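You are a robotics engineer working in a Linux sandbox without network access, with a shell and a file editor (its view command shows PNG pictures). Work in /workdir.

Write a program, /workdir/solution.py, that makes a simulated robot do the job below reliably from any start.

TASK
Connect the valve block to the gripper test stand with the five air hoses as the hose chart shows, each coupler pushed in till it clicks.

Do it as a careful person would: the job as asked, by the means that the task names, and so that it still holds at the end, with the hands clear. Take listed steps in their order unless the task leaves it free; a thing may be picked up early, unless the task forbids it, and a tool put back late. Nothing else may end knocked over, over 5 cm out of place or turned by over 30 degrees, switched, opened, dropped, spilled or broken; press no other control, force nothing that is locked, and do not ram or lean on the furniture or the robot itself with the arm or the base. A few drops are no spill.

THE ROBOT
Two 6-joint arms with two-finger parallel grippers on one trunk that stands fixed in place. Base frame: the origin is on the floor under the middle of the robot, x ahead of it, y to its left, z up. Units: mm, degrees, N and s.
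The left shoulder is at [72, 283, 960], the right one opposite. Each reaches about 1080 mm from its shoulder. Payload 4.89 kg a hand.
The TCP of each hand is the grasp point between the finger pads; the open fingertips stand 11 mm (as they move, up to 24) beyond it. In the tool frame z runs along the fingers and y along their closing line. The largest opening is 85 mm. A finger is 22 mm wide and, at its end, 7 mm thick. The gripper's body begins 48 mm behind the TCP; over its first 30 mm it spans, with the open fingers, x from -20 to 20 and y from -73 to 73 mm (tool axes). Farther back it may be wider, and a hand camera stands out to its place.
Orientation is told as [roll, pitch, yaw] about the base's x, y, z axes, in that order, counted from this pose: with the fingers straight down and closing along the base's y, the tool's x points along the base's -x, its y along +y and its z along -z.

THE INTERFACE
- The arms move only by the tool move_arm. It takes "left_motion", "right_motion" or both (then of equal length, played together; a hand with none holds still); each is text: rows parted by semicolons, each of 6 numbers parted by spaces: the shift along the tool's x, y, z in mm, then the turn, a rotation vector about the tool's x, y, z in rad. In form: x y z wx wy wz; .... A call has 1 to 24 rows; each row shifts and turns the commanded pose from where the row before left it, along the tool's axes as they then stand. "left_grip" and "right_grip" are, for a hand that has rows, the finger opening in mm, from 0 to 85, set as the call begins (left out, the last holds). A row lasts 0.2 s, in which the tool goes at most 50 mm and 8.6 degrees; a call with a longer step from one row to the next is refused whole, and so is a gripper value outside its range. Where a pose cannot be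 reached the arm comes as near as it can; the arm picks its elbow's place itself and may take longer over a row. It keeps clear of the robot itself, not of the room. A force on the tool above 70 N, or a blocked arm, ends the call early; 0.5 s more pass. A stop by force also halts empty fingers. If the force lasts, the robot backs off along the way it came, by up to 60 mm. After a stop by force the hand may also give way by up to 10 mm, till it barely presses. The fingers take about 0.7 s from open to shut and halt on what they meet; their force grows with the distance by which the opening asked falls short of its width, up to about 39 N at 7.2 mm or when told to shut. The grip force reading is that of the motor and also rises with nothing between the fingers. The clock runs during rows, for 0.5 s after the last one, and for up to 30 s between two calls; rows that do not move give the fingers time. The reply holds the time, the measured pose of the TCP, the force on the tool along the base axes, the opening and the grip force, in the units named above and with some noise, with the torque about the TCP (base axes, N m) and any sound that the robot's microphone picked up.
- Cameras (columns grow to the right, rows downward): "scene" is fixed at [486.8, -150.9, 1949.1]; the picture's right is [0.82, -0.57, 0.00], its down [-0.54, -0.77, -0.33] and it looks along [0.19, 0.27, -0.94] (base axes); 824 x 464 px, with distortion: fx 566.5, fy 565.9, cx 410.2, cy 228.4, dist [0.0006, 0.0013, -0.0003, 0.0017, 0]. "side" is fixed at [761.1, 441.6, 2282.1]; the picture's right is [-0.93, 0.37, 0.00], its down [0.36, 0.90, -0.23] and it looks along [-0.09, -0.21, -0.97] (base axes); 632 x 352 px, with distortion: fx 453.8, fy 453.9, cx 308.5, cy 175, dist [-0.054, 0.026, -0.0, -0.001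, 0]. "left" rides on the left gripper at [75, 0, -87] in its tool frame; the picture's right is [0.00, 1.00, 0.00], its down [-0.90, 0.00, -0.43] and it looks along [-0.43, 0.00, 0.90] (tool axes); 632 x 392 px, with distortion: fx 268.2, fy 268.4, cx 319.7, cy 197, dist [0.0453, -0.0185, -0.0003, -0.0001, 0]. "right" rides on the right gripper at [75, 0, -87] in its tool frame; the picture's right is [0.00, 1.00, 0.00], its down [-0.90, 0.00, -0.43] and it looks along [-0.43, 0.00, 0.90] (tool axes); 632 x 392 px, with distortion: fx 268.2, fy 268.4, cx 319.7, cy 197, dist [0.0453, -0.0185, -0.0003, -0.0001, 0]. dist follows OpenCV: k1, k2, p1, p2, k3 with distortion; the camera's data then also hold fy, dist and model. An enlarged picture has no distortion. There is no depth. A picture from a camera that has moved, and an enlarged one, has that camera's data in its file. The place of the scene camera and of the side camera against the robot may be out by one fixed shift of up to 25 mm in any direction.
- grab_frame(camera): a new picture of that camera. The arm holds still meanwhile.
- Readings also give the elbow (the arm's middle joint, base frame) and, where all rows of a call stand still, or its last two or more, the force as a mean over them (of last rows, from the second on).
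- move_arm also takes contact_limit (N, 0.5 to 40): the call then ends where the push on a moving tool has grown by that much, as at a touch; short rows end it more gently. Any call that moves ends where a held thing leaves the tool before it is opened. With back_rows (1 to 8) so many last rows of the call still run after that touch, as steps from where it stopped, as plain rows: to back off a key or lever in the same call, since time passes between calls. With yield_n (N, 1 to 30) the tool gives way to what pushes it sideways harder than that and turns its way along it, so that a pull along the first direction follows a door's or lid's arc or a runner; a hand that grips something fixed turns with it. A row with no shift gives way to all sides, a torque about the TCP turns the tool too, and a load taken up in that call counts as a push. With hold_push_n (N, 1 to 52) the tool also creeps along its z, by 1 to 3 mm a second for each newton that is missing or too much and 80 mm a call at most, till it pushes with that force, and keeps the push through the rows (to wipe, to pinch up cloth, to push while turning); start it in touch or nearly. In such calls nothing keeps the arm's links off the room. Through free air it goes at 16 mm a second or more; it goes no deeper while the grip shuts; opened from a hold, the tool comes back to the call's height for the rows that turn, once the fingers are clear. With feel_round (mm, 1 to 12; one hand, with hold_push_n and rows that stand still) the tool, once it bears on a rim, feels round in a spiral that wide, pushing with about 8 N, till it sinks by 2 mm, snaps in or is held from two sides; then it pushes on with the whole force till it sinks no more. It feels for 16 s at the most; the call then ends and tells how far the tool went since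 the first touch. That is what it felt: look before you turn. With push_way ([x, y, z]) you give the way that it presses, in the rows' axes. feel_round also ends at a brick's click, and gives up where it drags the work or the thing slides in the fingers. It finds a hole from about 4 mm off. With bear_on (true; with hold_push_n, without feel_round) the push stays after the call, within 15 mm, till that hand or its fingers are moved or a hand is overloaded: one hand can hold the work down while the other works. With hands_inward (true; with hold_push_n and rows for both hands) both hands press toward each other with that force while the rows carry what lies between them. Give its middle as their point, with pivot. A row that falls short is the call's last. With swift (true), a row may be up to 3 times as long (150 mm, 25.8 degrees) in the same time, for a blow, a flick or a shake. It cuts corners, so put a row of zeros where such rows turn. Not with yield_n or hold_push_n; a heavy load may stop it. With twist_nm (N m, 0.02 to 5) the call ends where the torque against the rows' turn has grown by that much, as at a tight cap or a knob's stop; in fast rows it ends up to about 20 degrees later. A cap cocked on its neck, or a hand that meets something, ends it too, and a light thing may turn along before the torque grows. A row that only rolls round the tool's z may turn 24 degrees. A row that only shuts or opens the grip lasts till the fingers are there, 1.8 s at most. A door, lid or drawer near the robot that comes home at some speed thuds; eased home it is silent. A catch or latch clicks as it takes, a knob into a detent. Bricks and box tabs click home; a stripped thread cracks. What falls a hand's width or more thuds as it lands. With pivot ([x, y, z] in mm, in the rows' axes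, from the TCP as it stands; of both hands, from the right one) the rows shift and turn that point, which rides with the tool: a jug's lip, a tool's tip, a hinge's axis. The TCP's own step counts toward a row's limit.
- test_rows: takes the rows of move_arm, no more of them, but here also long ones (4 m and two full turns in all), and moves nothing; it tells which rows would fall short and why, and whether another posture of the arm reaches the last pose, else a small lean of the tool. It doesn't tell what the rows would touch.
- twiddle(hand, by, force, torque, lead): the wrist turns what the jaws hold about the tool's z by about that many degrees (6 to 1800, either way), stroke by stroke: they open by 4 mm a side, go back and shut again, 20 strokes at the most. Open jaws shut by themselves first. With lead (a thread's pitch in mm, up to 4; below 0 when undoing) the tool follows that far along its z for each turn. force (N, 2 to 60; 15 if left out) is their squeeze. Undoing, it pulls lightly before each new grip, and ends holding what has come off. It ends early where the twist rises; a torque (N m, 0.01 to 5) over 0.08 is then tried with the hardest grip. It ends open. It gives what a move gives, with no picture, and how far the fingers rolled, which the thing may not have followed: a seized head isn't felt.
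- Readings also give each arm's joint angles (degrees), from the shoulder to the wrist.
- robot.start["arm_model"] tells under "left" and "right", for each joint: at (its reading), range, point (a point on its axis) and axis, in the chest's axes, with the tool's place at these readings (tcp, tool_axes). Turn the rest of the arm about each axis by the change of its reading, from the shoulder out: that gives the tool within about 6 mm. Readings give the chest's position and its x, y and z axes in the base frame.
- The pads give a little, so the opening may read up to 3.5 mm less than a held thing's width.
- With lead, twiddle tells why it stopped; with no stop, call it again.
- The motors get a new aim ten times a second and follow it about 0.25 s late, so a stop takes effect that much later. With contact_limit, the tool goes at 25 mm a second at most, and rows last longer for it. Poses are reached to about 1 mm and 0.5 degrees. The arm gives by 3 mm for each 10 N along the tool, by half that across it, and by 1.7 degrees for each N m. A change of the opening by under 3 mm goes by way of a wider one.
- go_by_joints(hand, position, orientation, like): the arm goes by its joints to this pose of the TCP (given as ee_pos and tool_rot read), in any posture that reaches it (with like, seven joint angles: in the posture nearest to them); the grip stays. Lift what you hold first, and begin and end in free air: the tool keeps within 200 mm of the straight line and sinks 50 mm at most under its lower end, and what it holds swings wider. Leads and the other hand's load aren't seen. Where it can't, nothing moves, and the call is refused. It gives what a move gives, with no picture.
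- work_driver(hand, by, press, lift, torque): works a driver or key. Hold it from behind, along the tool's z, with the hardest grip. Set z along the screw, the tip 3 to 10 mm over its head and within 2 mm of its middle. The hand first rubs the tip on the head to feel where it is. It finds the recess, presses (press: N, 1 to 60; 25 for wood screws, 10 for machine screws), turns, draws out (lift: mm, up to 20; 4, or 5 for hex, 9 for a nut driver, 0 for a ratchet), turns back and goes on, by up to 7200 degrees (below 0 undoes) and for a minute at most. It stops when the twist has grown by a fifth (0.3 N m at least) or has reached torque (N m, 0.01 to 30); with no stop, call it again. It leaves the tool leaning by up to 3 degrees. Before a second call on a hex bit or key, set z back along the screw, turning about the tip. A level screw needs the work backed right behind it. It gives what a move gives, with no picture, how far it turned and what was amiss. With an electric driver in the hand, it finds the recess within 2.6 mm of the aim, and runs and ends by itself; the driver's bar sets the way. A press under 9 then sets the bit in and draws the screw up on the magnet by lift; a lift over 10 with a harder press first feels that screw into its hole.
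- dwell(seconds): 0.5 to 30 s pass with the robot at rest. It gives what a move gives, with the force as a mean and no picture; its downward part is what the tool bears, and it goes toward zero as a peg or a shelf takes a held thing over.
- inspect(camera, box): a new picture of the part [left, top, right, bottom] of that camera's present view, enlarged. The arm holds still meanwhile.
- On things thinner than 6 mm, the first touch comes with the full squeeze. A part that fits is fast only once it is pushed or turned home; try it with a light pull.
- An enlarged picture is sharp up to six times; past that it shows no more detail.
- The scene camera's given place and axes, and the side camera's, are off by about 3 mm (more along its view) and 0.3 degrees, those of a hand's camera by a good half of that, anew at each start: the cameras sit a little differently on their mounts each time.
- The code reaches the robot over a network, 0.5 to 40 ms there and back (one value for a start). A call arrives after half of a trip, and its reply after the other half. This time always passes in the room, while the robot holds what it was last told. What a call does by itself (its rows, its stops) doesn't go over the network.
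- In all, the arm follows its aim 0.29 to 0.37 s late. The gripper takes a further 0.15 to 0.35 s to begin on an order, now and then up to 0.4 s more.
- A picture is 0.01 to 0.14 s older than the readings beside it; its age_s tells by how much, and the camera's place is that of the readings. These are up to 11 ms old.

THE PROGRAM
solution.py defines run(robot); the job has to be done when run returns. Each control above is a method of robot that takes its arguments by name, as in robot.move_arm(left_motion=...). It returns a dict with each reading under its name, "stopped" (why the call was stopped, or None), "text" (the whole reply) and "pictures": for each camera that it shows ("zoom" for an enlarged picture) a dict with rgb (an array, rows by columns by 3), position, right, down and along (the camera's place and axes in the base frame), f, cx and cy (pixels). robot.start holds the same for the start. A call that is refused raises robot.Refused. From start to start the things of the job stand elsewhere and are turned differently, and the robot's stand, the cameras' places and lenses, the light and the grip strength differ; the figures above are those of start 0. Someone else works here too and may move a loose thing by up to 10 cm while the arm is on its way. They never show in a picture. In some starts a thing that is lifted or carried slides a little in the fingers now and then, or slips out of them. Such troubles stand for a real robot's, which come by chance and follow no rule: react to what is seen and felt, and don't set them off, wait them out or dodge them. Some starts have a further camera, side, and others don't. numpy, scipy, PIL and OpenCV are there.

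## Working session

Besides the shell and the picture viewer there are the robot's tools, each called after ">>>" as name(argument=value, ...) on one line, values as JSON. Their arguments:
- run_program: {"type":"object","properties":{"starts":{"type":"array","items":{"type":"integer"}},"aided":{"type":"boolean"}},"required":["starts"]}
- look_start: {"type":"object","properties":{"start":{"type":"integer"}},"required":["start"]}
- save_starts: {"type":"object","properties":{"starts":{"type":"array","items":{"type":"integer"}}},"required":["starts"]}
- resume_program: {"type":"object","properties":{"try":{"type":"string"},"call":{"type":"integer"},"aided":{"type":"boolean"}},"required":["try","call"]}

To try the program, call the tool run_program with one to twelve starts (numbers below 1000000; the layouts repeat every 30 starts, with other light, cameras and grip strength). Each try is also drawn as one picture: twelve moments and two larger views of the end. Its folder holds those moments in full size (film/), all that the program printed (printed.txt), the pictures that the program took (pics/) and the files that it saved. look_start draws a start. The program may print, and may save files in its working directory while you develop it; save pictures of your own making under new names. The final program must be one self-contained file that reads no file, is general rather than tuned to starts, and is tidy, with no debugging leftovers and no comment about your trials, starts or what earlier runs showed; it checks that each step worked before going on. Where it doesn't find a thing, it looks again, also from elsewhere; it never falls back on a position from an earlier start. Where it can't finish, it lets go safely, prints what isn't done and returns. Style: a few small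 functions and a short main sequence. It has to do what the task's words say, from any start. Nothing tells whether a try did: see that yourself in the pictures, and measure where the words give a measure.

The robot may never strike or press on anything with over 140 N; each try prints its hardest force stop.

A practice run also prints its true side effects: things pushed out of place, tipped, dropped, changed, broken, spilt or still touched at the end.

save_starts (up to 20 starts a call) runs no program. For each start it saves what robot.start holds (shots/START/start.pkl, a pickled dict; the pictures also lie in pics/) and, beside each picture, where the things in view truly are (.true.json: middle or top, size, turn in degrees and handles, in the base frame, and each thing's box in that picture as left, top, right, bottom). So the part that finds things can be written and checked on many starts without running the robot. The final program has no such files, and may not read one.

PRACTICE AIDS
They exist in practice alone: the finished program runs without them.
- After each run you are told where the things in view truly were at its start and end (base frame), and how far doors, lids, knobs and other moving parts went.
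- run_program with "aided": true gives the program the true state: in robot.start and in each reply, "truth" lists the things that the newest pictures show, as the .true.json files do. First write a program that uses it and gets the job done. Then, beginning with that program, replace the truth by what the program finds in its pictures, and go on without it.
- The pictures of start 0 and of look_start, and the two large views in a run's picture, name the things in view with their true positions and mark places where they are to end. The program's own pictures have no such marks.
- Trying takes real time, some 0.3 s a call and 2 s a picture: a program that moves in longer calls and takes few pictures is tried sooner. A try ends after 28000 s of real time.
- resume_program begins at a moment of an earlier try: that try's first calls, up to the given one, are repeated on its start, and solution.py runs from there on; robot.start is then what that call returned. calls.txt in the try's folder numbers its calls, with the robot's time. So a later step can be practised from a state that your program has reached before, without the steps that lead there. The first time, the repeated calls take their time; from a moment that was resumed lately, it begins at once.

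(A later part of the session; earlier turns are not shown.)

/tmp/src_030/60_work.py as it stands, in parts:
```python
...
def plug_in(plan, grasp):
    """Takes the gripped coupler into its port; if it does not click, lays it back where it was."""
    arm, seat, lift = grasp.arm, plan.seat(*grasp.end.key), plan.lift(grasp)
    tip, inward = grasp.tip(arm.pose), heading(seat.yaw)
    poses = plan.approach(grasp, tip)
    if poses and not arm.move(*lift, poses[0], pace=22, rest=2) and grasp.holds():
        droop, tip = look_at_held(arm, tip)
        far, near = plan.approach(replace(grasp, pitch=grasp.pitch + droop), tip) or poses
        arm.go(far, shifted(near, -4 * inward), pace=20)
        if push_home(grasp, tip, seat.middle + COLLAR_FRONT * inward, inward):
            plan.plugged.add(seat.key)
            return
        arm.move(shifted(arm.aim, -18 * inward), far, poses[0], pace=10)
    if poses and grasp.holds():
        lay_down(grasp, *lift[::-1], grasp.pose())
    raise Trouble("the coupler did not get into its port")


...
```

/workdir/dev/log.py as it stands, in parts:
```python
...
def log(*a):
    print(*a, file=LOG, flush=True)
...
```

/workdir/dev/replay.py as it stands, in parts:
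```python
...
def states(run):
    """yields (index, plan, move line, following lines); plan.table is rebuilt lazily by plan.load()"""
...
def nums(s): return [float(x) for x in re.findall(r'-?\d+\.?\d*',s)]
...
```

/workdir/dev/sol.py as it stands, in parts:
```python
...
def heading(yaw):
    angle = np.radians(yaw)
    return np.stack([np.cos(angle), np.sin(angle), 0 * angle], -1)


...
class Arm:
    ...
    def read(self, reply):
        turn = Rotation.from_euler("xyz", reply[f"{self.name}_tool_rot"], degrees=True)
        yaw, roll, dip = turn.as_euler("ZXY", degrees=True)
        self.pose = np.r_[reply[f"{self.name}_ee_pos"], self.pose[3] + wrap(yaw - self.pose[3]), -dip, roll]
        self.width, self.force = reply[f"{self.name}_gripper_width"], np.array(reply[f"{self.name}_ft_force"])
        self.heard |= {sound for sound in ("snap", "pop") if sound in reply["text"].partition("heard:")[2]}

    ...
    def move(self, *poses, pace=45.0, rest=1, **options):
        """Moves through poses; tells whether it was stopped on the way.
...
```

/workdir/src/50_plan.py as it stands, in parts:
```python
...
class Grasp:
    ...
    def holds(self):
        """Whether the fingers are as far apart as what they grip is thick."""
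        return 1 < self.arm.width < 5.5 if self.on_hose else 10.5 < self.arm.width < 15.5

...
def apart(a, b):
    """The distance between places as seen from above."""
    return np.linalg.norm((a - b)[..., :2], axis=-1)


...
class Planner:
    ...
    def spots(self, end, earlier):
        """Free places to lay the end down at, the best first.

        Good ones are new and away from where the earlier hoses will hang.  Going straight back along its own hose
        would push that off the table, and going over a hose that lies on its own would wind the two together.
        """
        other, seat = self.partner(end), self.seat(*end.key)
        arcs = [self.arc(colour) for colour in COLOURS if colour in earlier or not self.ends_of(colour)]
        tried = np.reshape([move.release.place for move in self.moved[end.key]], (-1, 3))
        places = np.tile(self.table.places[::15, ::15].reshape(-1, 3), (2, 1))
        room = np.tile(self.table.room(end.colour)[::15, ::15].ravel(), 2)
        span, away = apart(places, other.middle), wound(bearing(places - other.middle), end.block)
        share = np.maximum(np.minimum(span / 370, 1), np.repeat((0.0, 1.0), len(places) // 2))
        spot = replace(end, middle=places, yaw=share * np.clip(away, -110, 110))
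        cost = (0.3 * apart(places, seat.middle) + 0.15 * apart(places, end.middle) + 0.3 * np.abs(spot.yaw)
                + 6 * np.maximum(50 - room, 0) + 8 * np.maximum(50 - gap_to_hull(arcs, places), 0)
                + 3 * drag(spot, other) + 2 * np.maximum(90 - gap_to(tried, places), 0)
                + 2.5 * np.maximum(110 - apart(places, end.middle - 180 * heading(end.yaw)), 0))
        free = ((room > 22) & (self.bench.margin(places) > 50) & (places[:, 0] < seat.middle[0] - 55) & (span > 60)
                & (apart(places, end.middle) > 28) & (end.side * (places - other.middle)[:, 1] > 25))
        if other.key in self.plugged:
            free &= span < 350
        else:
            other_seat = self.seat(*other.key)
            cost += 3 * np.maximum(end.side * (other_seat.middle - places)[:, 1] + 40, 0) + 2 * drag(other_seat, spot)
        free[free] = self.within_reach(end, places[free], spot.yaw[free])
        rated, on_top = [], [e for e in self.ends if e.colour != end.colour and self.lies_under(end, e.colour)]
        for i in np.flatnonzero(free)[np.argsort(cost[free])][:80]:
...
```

View /workdir/v/x.png

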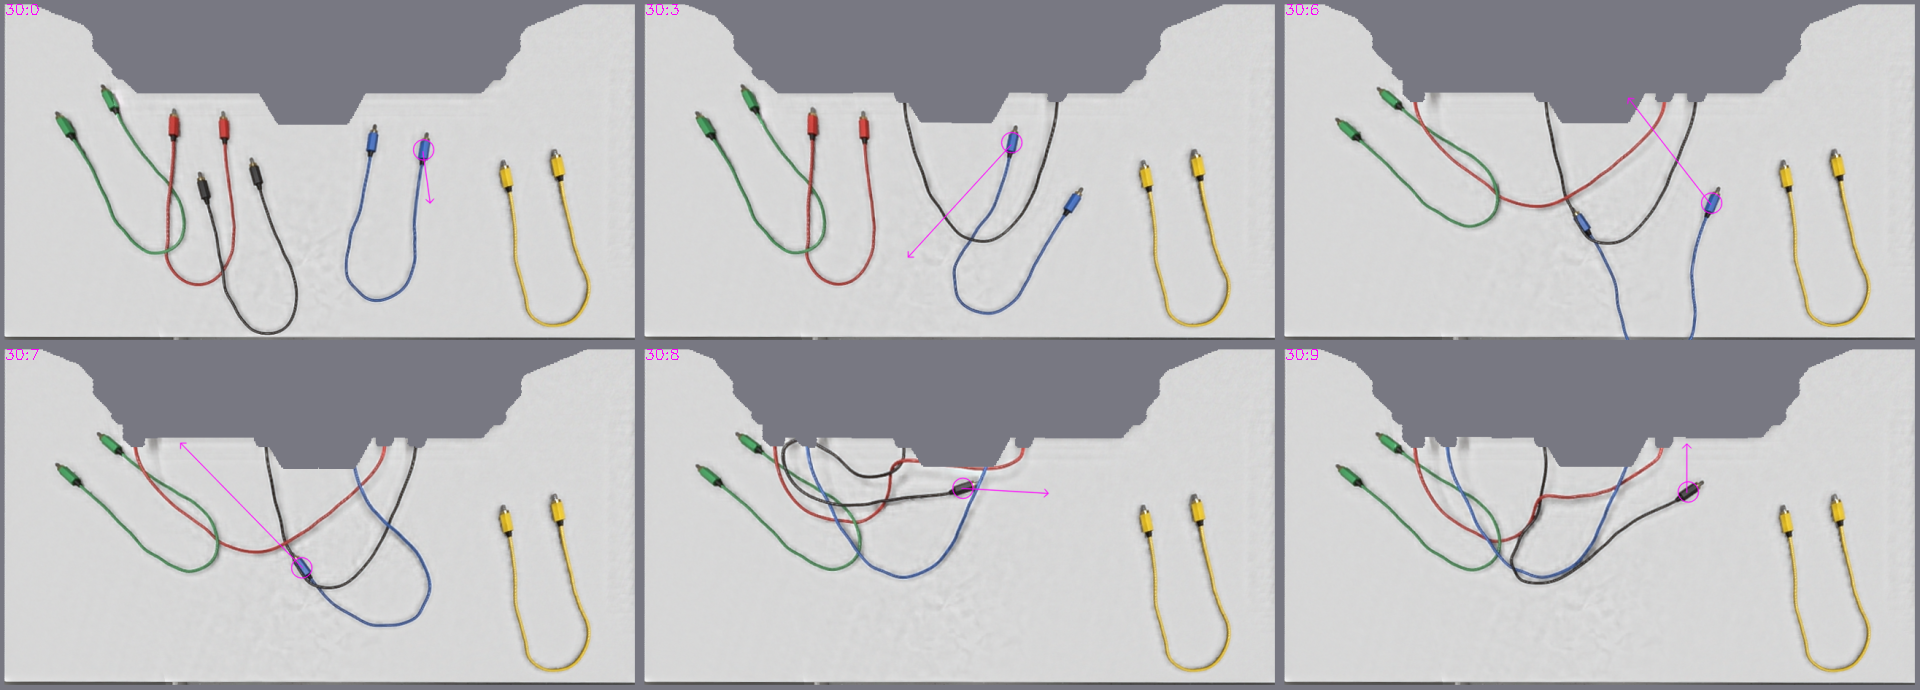

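```bash
cd /workdir && cat > /tmp/carry.py <<'E'
import glob,re,numpy as np
F=[];S=[]
for f in sorted(glob.glob('runs/0[23][0-9]_*/log.txt')):
    if int(f[5:8])<22: continue
    L=open(f).read().split('\n'); plug=False; st=0
    for l in L:
        if l.startswith('MOVE'): plug=' to None' in l; st=0; head=l[:40]
        m=re.search(r' f \[(.*?)\] w ([\d.]+) ([\d.]+)',l)
        if l.startswith('   down'): st=1
        if l.startswith(('   before','   droop','TROUBLE')): st=0
        if m and st and float(m[3])>8:
            v=np.linalg.norm(eval(m[1]))
            if plug and 'grip' not in l and 'contact' not in l: F.append((v,f[5:17],head,l[:12],'pop' in l))
            if not plug and "'contact_limit': 6" in l: S.append((v,f[5:17],head,l[:12],'stopped' in l,'pop' in l))
print(len(F),np.percentile([x[0] for x in F],[50,90,99]))
for x in sorted(F)[-14:]: print(x)
print([x for x in F if x[4]])
print(len(S),sum(x[4] for x in S),sum(x[5] for x in S))
for x in S:
    if x[4] or x[5]: print(x)
E
python /tmp/carry.py; grep -c pop runs/0[23]*/log.txt | grep -v ":0"
```

```text
1993 [0.64031242 1.23693169 1.75236965]
(np.float64(1.8384776310850237), '022_start174', "MOVE 1 ('black', 0) left [744.3 140.9 86", '  [67] t=135', False)
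(np.float64(1.8681541692269403), '022_start160', "MOVE 13 ('green', 1) left [544.7 111.9 8", '  [304] t=65', False)
(np.float64(1.8708286933869707), '023_start151', "MOVE 3 ('red', 0) left [742.1 280.  866.", '  [97] t=190', False)
(np.float64(1.8814887722226779), '022_start158', "MOVE 4 ('red', 1) left [762.  218.1 866.", '  [119] t=23', False)
(np.float64(1.886796226411321), '023_start163', "MOVE 8 ('yellow', 0) left [593.4  94.3 8", '  [187] t=38', False)
(np.float64(1.91049731745428), '023_start161', "MOVE 27 ('green', 0) left [741.4 508.2 8", '  [496] t=11', False)
(np.float64(1.9287301521985911), '029_start236', "MOVE 7 ('blue', 1) left [734.   23.1 866", '  [165] t=34', False)
(np.float64(1.9339079605813716), '024_start169', "MOVE 11 ('green', 0) left [771.8 531.8 8", '  [256] t=51', False)
(np.float64(1.9339079605813716), '024_start196', "MOVE 3 ('black', 0) left [667.3 105.3 86", '  [92] t=186', False)
(np.float64(1.9519221295943137), '022_start179', "MOVE 8 ('blue', 0) left [677.6 142.2 866", '  [184] t=37', False)
(np.float64(1.9519221295943137), '023_start155', "MOVE 9 ('yellow', 1) left [ 666.2 -222.1", '  [213] t=41', False)
(np.float64(1.9824227601599012), '024_start193', "MOVE 12 ('yellow', 1) left [ 772.4 -177.", '  [248] t=52', False)
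(np.float64(2.046948949045872), '024_start169', "MOVE 5 ('blue', 0) left [582.3 391.8 865", '  [147] t=27', False)
(np.float64(2.0976176963403033), '029_start291', "MOVE 14 ('yellow', 0) left [570.6 -26.9 ", '  [302] t=66', False)
[(np.float64(0.3629049462324811), '030_start230', "MOVE 7 ('blue', 0) left [658.5  82.6 866", '  [167] t=32', True)]
1266 16 0
(np.float64(3.6851051545376556), '022_start175', "MOVE 6 ('blue', 1) left [692.9  23.8 866", '  [149] t=29', True, False)
(np.float64(0.5385164807134504), '022_start179', "MOVE 13 ('blue', 1) left [614.7 127.2 86", '  [248] t=51', True, False)
(np.float64(0.5385164807134505), '023_start161', "MOVE 11 ('blue', 1) left [716.6  92.5 86", '  [227] t=51', True, False)
(np.float64(1.5033296378372907), '024_start171', "MOVE 15 ('black', 1) left [513.7 133.2 8", '  [183] t=41', True, False)
(np.float64(2.2759613353482084), '024_start178', "MOVE 3 ('blue', 1) left [701.9 112.9 866", '  [94] t=183', True, False)
(np.float64(0.8717797887081347), '024_start191', "MOVE 10 ('yellow', 0) right [610.6 145.6", '  [207] t=40', True, False)
(np.float64(1.944222209522358), '024_start196', "MOVE 10 ('blue', 0) left [661.   80.5 86", '  [210] t=43', True, False)
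(np.float64(1.0488088481701514), '027_start171', "MOVE 2 ('black', 1) left [568.2  39.9 86", '  [33] t=377', True, False)
(np.float64(0.48989794855663565), '028_start171', "MOVE 2 ('black', 1) left [569.5  41.6 86", '  [33] t=482', True, False)
(np.float64(0.8544003745317532), '028_start171', "MOVE 3 ('black', 1) left [570.   32.5 86", '  [48] t=514', True, False)
(np.float64(2.5), '029_start219', "MOVE 4 ('blue', 0) left [642.5  56.1 865", '  [114] t=21', True, False)
(np.float64(3.146426544510455), '029_start232', "MOVE 9 ('blue', 0) left [720.4 142.6 866", '  [189] t=39', True, False)
(np.float64(1.7606816861659007), '030_start230', "MOVE 3 ('blue', 0) left [766.2 -11.7 866", '  [97] t=190', True, False)
(np.float64(3.786819245752298), '030_start279', "MOVE 4 ('blue', 0) left [645.7  51.5 865", '  [112] t=20', True, False)
(np.float64(4.207136793592526), '030_start279', "MOVE 7 ('blue', 1) right [652.7   3.1 86", '  [162] t=30', True, False)
(np.float64(3.8600518131237567), '030_start279', "MOVE 8 ('blue', 1) left [650.7   4.2 865", '  [177] t=33', True, False)
runs/021_start135/log.txt:1
runs/021_start145/log.txt:1
runs/029_start232/log.txt:2
runs/030_start230/log.txt:2
```

```bash
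cd /workdir && python dev/replay.py 4 480 030_start262:0,2,3,4,6,8,10,12,14,17,18,20,22,25,27,29 2>&1 | tail -1; cat /tmp/fit.txt
```

```text
['62:0', '62:2', '62:3', '62:4', '62:6', '62:8', '62:10', '62:12', '62:14', '62:17', '62:18', '62:20', '62:22', '62:25', '62:27']
```

View /workdir/v/x.png

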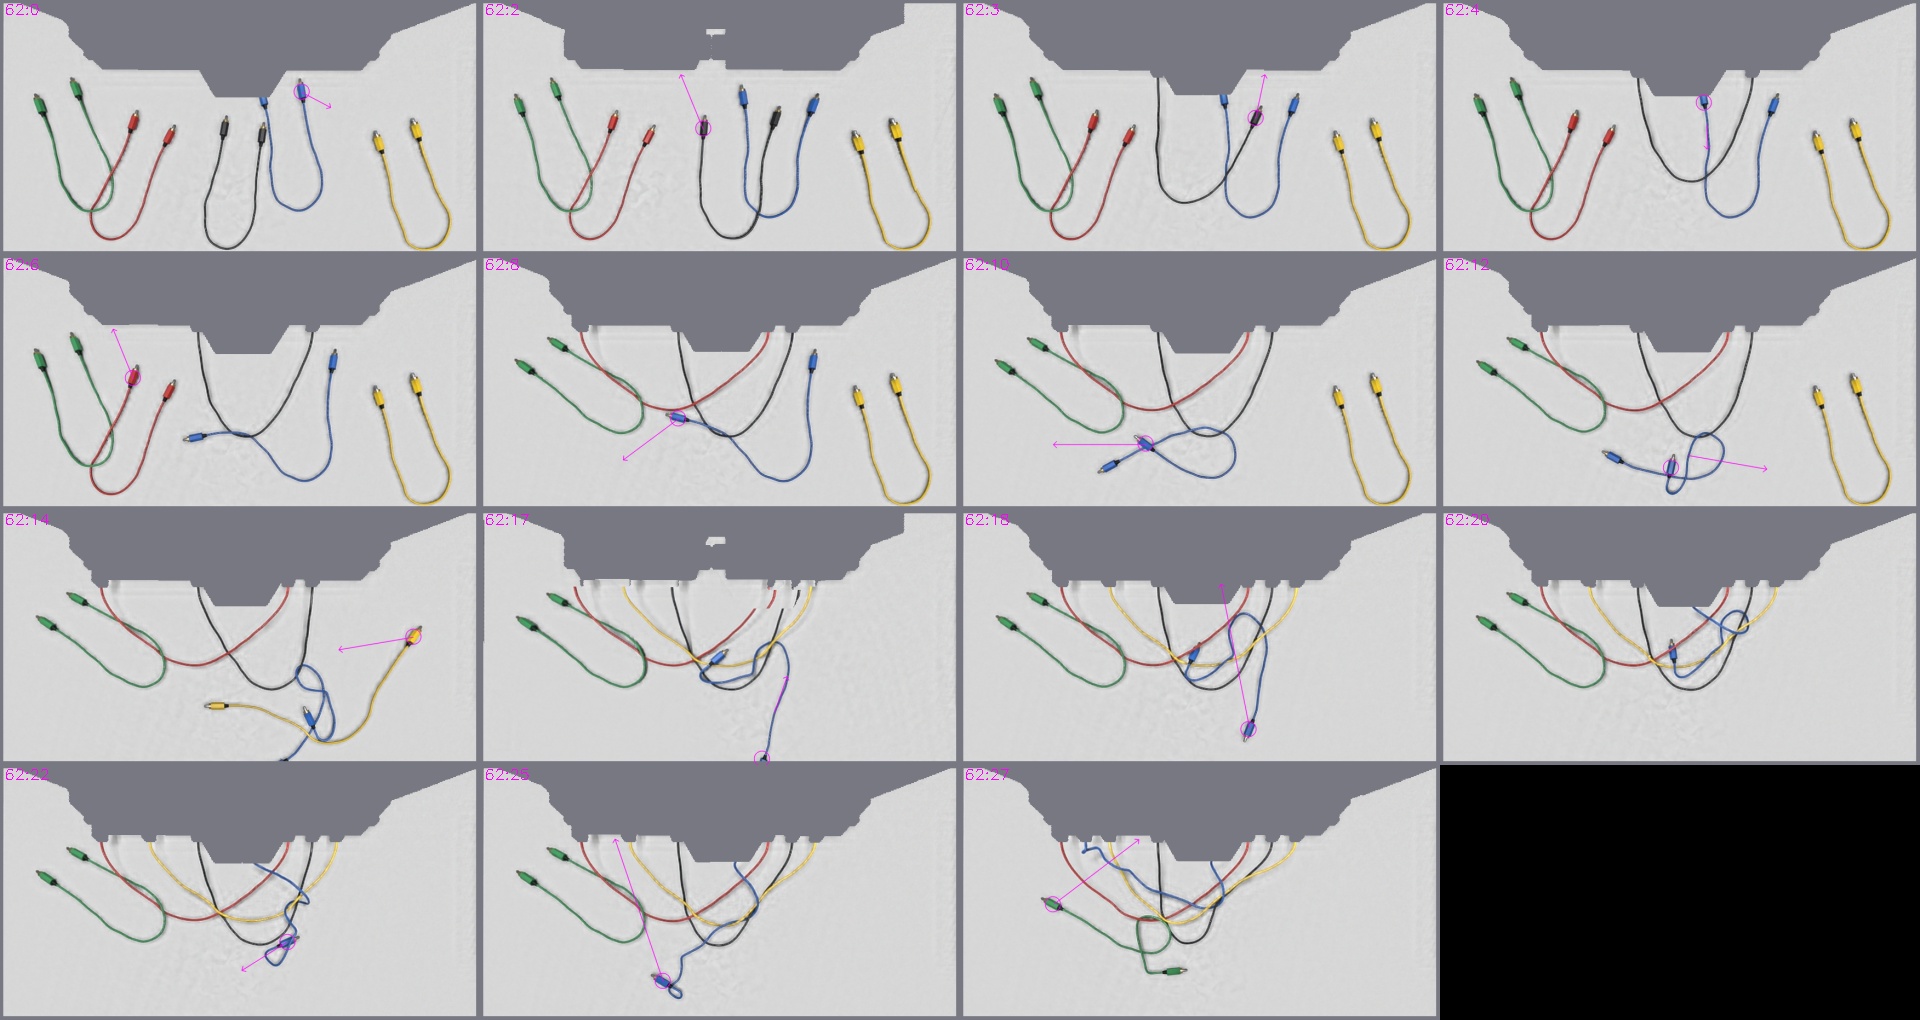

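```bash
cd /workdir && grep -v "^  \[" runs/030_start262/log.txt | grep "^ENDS\|^MOVE\|TROUBLE\|IDLE" | cut -c1-200 | sed -n 16,34p; python dev/replay.py 3 640 030_start262:8,9,10,11,12,13 2>&1 | tail -1
```

```text
ENDS red1:718,184,-22 yellow0:703,-194,21 yellow1:725,-262,20 green0:770,421,22 green1:800,356,22 blue0:632,139,102 blue1:770,-111,-10
MOVE 7 ('red', 1) left [716.2 184.7 866.5] -22 behind 2.0 6 0 0 raised 0 to None red blue yellow green 
ENDS yellow0:704,-194,20 yellow1:726,-262,20 green0:761,412,54 green1:801,352,58 blue0:667,134,80 blue1:770,-111,-10
MOVE 8 ('blue', 0) left [666.7 132.1 866.5] 80 behind 2.0 0 0 0 raised 3.6 to (array([590.7, 234.1, 866.5]), 110, 64.0) blue yellow green 
ENDS yellow0:704,-194,20 yellow1:725,-262,21 green0:759,411,55 green1:802,352,59 blue0:595,232,126 blue1:814,-129,-40
MOVE 9 ('blue', 1) left [ 812.5 -127.8  866.5] -40 behind 2.0 14 9 0 raised 0 to (array([618.1, 146.6, 866.5]), -18, 64.0) blue yellow green 
ENDS yellow0:703,-194,20 yellow1:725,-262,20 green0:759,411,55 green1:802,352,59 blue0:620,157,53 blue1:580,223,118
MOVE 10 ('blue', 0) left [618.6 155.7 866.5] 53 behind 2.0 0 0 0 raised 3.6 to (array([618.2, 325.2, 866.5]), 20, 64.0) blue yellow green 
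ENDS yellow0:704,-194,20 yellow1:726,-262,21 green0:760,411,55 green1:802,352,60 blue0:616,316,76 blue1:633,239,119
MOVE 11 ('blue', 1) left [634.  237.2 866.5] 119 behind 2.0 0 0 0 raised 3.6 to (array([574.4,  57.8, 866.5]), -70, 64.0) blue yellow green 
ENDS yellow0:704,-194,20 yellow1:725,-262,21 green0:758,408,57 green1:802,352,61 blue0:596,179,63 blue1:578,74,-12
MOVE 12 ('blue', 1) right [598.4  42.4 866.5] 167 behind 130.0 0 0 0 raised 0 to (array([ 573.2, -100.4,  866.5]), 127, 8) blue yellow green 
ENDS yellow0:704,-194,20 yellow1:726,-262,20 green0:758,409,57 green1:803,353,61 blue0:585,-69,27 blue1:632,-98,-157
MOVE 13 ('yellow', 0) left [ 701.8 -194.8  866.5] 20 behind 2.0 20 0 0 raised 0 to (array([605.7,  99. , 866.5]), 108, 64.0) yellow blue green 
ENDS yellow0:608,99,91 yellow1:735,-259,-36 green0:758,409,57 green1:803,353,61 blue0:584,-68,25 blue1:628,-98,-161
MOVE 14 ('yellow', 1) left [ 733.  -258.2  866.5] -36 behind 2.0 20 0 0 raised 0 to (array([ 709.2, -122.2,  866.5]), -65, 64.0) yellow blue green 
ENDS yellow0:609,100,73 yellow1:717,-128,-17 green0:758,409,57 green1:803,353,61 blue0:581,-67,21 blue1:570,-73,-209
MOVE 15 ('yellow', 1) left [ 715.1 -127.5  866.5] -17 behind 2.0 6 0 0 raised 0 to None yellow blue green 
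ENDS yellow0:609,100,68 green0:758,409,57 green1:803,353,61 blue0:585,-65,29 blue1:671,-45,-206
['62:8', '62:9', '62:10', '62:11', '62:12', '62:13']
```

View /workdir/v/x.png

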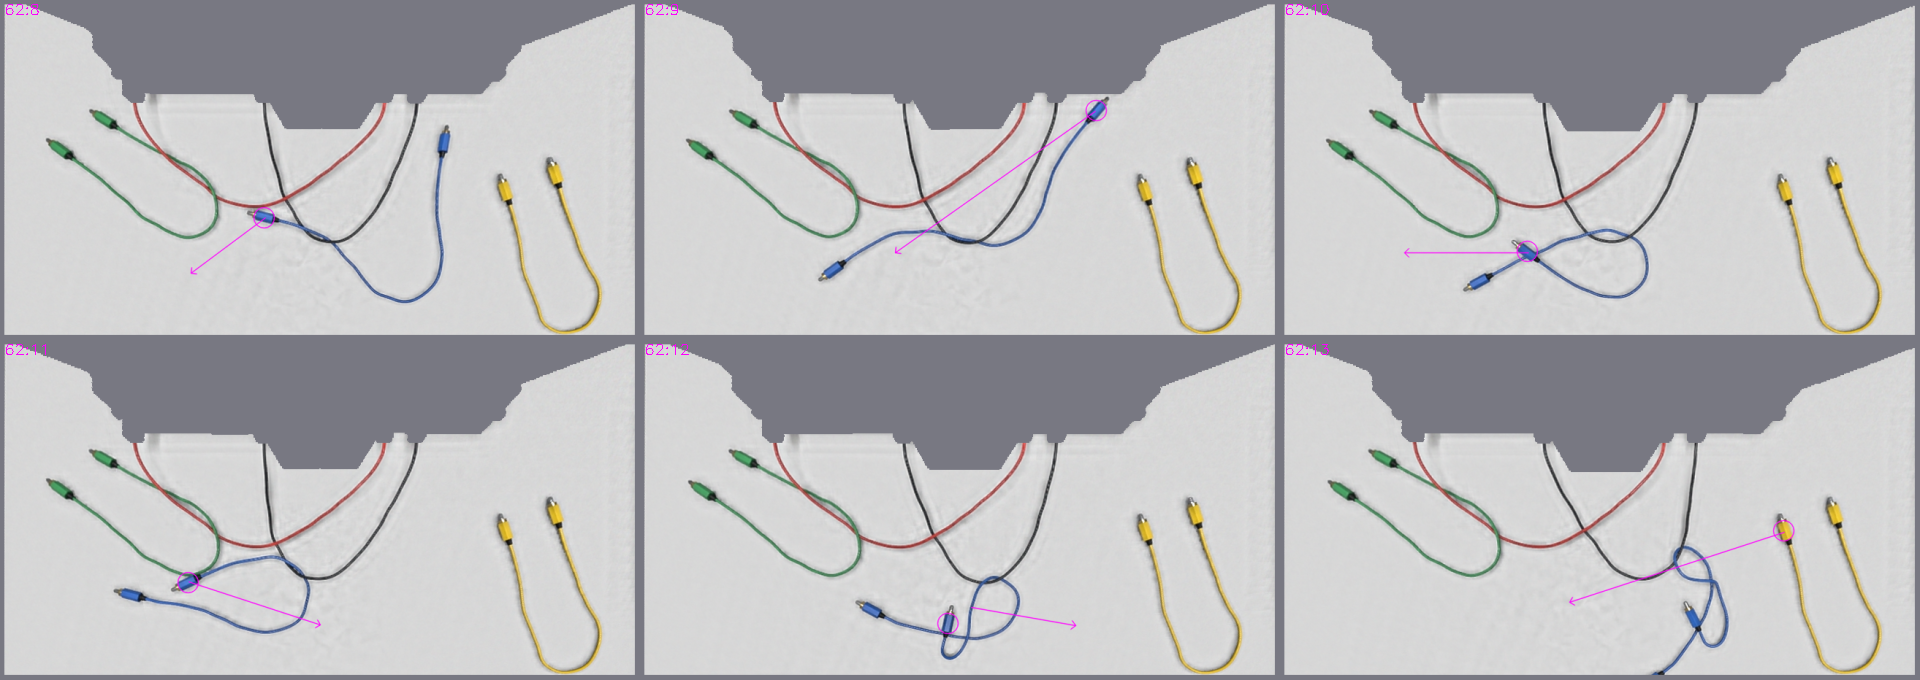

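```bash
cd /workdir && cat dev/crash.py; cat dev/rechoose.py; sed -n 1,60p dev/replay.py; cat /tmp/fit.txt
```

```text
# runs the planner on every logged state
import sys,glob,os,traceback; sys.path.insert(0,'dev')
from replay import *
from multiprocessing import Pool
def one(run):
    n=0; slow=0
    for k,plan,line,rest in states(run):
        try:
            plan.load(); t=time.time(); m=plan.choose(0) or plan.choose(1); n+=1; slow=max(slow,time.time()-t)
        except Exception: print(run,k,traceback.format_exc()[-600:],flush=True)
    return run,n,round(slow,1)
runs=[os.path.basename(r) for a in sys.argv[1:] for r in sorted(glob.glob(f'runs/{a}*'))]
with Pool(2) as p: print(p.map(one,runs,1))
# rechoose.py cols width run:k,k  -- the present planner's choice (cyan) against the logged one (magenta)
import sys; sys.path.insert(0,'dev')
from replay import *
ims,names=[],[]
for spec in sys.argv[3:]:
    run,ks=spec.split(':'); ks=[int(k) for k in ks.split(',')]
    for k,plan,line,rest in states(run):
        if k in ks:
            plan.load(); t=time.time(); m=plan.choose(0)
            if not m: m=plan.choose(1)
            marks=logged(plan,line); txt='none'
            if m:
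                g,r=m.grasp,m.release; c=(0,170,190); to=r.place if r else plan.seat(*g.end.key).middle
                marks+=[(g.end.middle,None,c),(g.place,to,c)]+([(to,to+30*heading(r.yaw),(0,0,0))] if r else [])
                txt=f"{g.end.key} {g.arm.name} {'P' if not r else 'h' if g.on_hose else 'r' if g.raised else 's'} p{g.pitch} sk{g.skew} h{m.height:.0f} {'CROWD'*plan.crowding}"
            ims.append(draw(plan,marks)); names.append(f'{run[-2:]}:{k} {txt}'); print(names[-1],plan.order,round(time.time()-t,1))
        if k>=max(ks): break
pk.sheet(ims,int(sys.argv[1]),int(sys.argv[2]),names)
# rebuilds the planner's state at each survey of a run
import sys,re,glob; sys.path.insert(0,'dev')
from t_seat import *
sol.log=lambda *a:None
def states(run):
    """yields (index, plan, move line, following lines); plan.table is rebuilt lazily by plan.load()"""
    plan=setup(run); L=open(f'runs/{run}/log.txt').read().split('\n'); pics=[]; k=0; key=None
    for i,l in enumerate(L):
        m=re.match(r'  \[\d+\] picture (\d+) \w+ \[(0|302), 0,',l)
        if m: pics.append(int(m[1]))
        if l.startswith('MOVE'): key=eval(re.search(r"\(.*?\)",l)[0])
        if 'heard' in l and 'snap' in l.partition('heard')[2] and l.startswith('  ['): plan.plugged.add(key)
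        if l.startswith('   seated'):
            m=re.search(r"(\(.*?\)) (-?[\d.]+)",l)
            if float(m[2])<.55: plan.plugged.discard(eval(m[1]))
        if l.startswith('ENDS'):
            def load(pics=pics):
                views=[]
                for a,b in zip(pics[::2],pics[1::2]): views=[look(plan,run,a),look(plan,run,b)]+views
                b=plan.bench; plan.table=map_table(plan,views,(b.front,b.right),(b.back,b.left)); plan.views=views
                plan.ends=[e for c in COLOURS for e in loose_ends(plan,c,views[0])]
            plan.load=load; plan.pics=pics; j=next((j for j in range(i+1,len(L)) if L[j].startswith('ENDS')),len(L))
            yield k,plan,L[i+1],L[i+2:j]; k+=1; pics=[]
def nums(s): return [float(x) for x in re.findall(r'-?\d+\.?\d*',s)]
def draw(plan,marks=(),scale=1.0):
    """top view: far side up, left is left"""
    t=plan.table; im=np.clip(t.shades*215,0,255).astype(np.uint8); im[~t.seen]=(120,120,130)
    im=cv2.resize(np.ascontiguousarray(im[::-1,::-1]),None,fx=scale,fy=scale); H,W=t.seen.shape
    px=lambda p:(int((W-1-(p[1]-t.origin[1]))*scale),int((H-1-(p[0]-t.origin[0]))*scale))
    for a,b,c in marks:
        if b is None: cv2.circle(im,px(a),int(14*scale),c,1,cv2.LINE_AA)
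        else: cv2.arrowedLine(im,px(a),px(b),c,1,cv2.LINE_AA,tipLength=8/max(8,np.linalg.norm((np.array(a)-b)[:2])))
    return im
def logged(plan,line):
    if not line.startswith('MOVE'): return []
    key=eval(re.search(r"\(.*?\)",line)[0]); arr=[np.array(nums(a)) for a in re.findall(r'\[(.*?)\]',line)]
    e=next((e for e in plan.ends if e.key==key),None)
    return ([(e.middle,None,(255,0,255))] if e else [])+[(arr[0],arr[1] if len(arr)>1 else plan.seat(*key).middle,(255,0,255))]
if __name__=='__main__':
    # replay.py cols width run:k,k | run:h (first pull of each series)
    ims,names=[],[]
    for spec in sys.argv[3:]:
        run,ks=spec.split(':'); prev=None
        for k,plan,line,rest in states(run):
            pull=line.startswith('MOVE') and 'behind 2.0' not in line; key=line.startswith('MOVE') and re.search(r"\(.*?\)",line)[0]
            if (ks=='h' and pull and prev!=key) or str(k) in ks.split(','):
                plan.load(); ims.append(draw(plan,logged(plan,line))); names.append(f'{run[-2:]}:{k}')
            prev=pull and key
            if k>70: break
    pk.sheet(ims,int(sys.argv[1]),int(sys.argv[2]),names); print(names)
```

```bash
cd /workdir && python - <<'E'
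import re
p='src/60_work.py'; s=open(p).read()
s=s.replace('''    if poses and not arm.move(*lift, poses[0], pace=22, rest=2) and grasp.holds():''','''    if poses and not arm.move(*lift, poses[0], pace=5, contact_limit=8, rest=2) and grasp.holds():''')
s=s.replace('''    """Takes the gripped coupler into its port; if it does not click, lays it back where it was."""''','''    """Takes the gripped coupler into its port; if a hose holds it back or it does not click, lays it back."""''')
open(p,'w').write(s)
p='src/50_plan.py'; s=open(p).read()
s=s.replace('''                + 2.5 * np.maximum(110 - apart(places, end.middle - 180 * heading(end.yaw)), 0))
''','''                + 2.5 * np.maximum(110 - apart(places, end.middle - 180 * heading(end.yaw)), 0)
                + 1.5 * np.maximum(min(apart(end.middle, other.middle), 220) - span, 0))
''')
s=s.replace('''        Good ones are new and away from where the earlier hoses will hang.  Going straight back along its own hose
        would push that off the table, and going over a hose that lies on its own would wind the two together.
''','''        Good ones are new and away from where the earlier hoses will hang.  Going straight back along its own hose
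        would push that off the table, going up to its partner would loop it, and going over a hose that lies on it
        would wind the two together.
''')
open(p,'w').write(s)
E
./mk.sh && cat > dev/st_diff.py <<'E'
# logged shift moves whose target the present planner would change
import sys,glob,os; sys.path.insert(0,'dev')
from replay import *
from multiprocessing import Pool
def one(run):
    out=[]
    for k,plan,line,rest in states(run):
        if not line.startswith('MOVE') or ' to None' in line or 'behind 2.0' not in line: continue
        key=eval(re.search(r"\(.*?\)",line)[0]); arr=[np.array(nums(a)) for a in re.findall(r'\[(.*?)\]',line)]
        ends=[l for l in open(f'runs/{run}/log.txt') if l.startswith('ENDS')][k]
        m=re.search(key[0]+str(1-key[1])+r':(-?\d+),(-?\d+)',ends)
        if not m: continue
        o=np.array([float(m[1]),float(m[2]),0]); a,b=apart(arr[0],o),apart(arr[1],o)
        if min(a,220)-b>10: out.append((run,k,key,round(a),round(b)))
    return out
for r in [os.path.basename(r) for a in sys.argv[1:] for r in sorted(glob.glob(f'runs/{a}*'))]:
    for x in one(r): print(x)
E
python dev/st_diff.py 022 023 024 029 030
```

```text
('022_start158', 6, ('blue', 1), 280, 89)
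('022_start159', 3, ('blue', 1), 214, 154)
('022_start159', 7, ('blue', 1), 242, 80)
('022_start165', 9, ('red', 0), 138, 86)
('022_start170', 5, ('blue', 0), 203, 184)
('022_start174', 9, ('yellow', 1), 232, 208)
('022_start176', 3, ('red', 1), 115, 86)
('022_start176', 4, ('red', 1), 116, 87)
('022_start176', 13, ('red', 1), 211, 88)
('022_start176', 14, ('yellow', 1), 233, 166)
('023_start161', 1, ('yellow', 0), 258, 186)
('023_start161', 7, ('red', 0), 113, 103)
('023_start161', 11, ('blue', 1), 163, 108)
('023_start161', 18, ('blue', 1), 243, 72)
('024_start173', 9, ('yellow', 1), 211, 164)
('024_start178', 3, ('blue', 1), 143, 83)
('024_start193', 7, ('blue', 1), 230, 109)
('024_start204', 10, ('yellow', 1), 219, 203)
('029_start231', 11, ('yellow', 1), 271, 161)
('029_start236', 4, ('red', 0), 92, 82)
('029_start261', 12, ('yellow', 1), 272, 164)
('029_start291', 12, ('yellow', 1), 273, 163)
('029_start321', 17, ('yellow', 1), 277, 165)
('030_start233', 11, ('red', 0), 253, 137)
('030_start233', 12, ('red', 0), 128, 63)
('030_start262', 9, ('blue', 1), 420, 88)
('030_start351', 8, ('yellow', 1), 275, 164)
('030_start381', 11, ('yellow', 1), 276, 161)
('030_start411', 12, ('yellow', 1), 277, 166)
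```

```bash
cd /workdir && sed -i 's/+ 1.5 \* np.maximum(min(apart(end.middle, other.middle), 220) - span, 0))/+ 2.5 * np.maximum(min(apart(end.middle, other.middle), 160) - span, 0))/' src/50_plan.py && ./mk.sh && python dev/rechoose.py 3 640 022_start158:6 022_start159:7 022_start165:9 022_start176:3,13 023_start161:11,18 024_start178:3 024_start193:7 030_start233:11,12 030_start262:9
```

```text
58:6 ('blue', 1) left s p0 sk0 h64  ('yellow', 'blue', 'green') 0.4
59:7 ('blue', 1) right r p0 sk0 h64  ('blue', 'yellow', 'green') 0.3
65:9 ('red', 0) left r p0 sk0 h64  ('red', 'blue', 'green') 0.2
76:3 ('black', 1) left P p6 sk0 h64  ('black', 'red', 'blue', 'yellow', 'green') 0.0
76:13 ('red', 1) left r p0 sk0 h64  ('red', 'yellow', 'green') 0.3
61:11 ('blue', 0) left r p0 sk0 h64  ('blue', 'yellow', 'red', 'green') 0.3
61:18 ('blue', 1) left r p0 sk0 h64  ('blue', 'red', 'green') 0.4
78:3 ('blue', 1) left s p0 sk0 h64  ('red', 'blue', 'yellow', 'green') 0.3
93:7 ('blue', 1) left r p0 sk0 h64  ('blue', 'yellow', 'green') 0.3
33:11 ('red', 0) left s p0 sk0 h64  ('red', 'green') 0.3
33:12 ('red', 0) left r p0 sk0 h64  ('red', 'green') 0.2
62:9 ('blue', 1) left s p14 sk0 h64  ('blue', 'yellow', 'green') 0.5
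```

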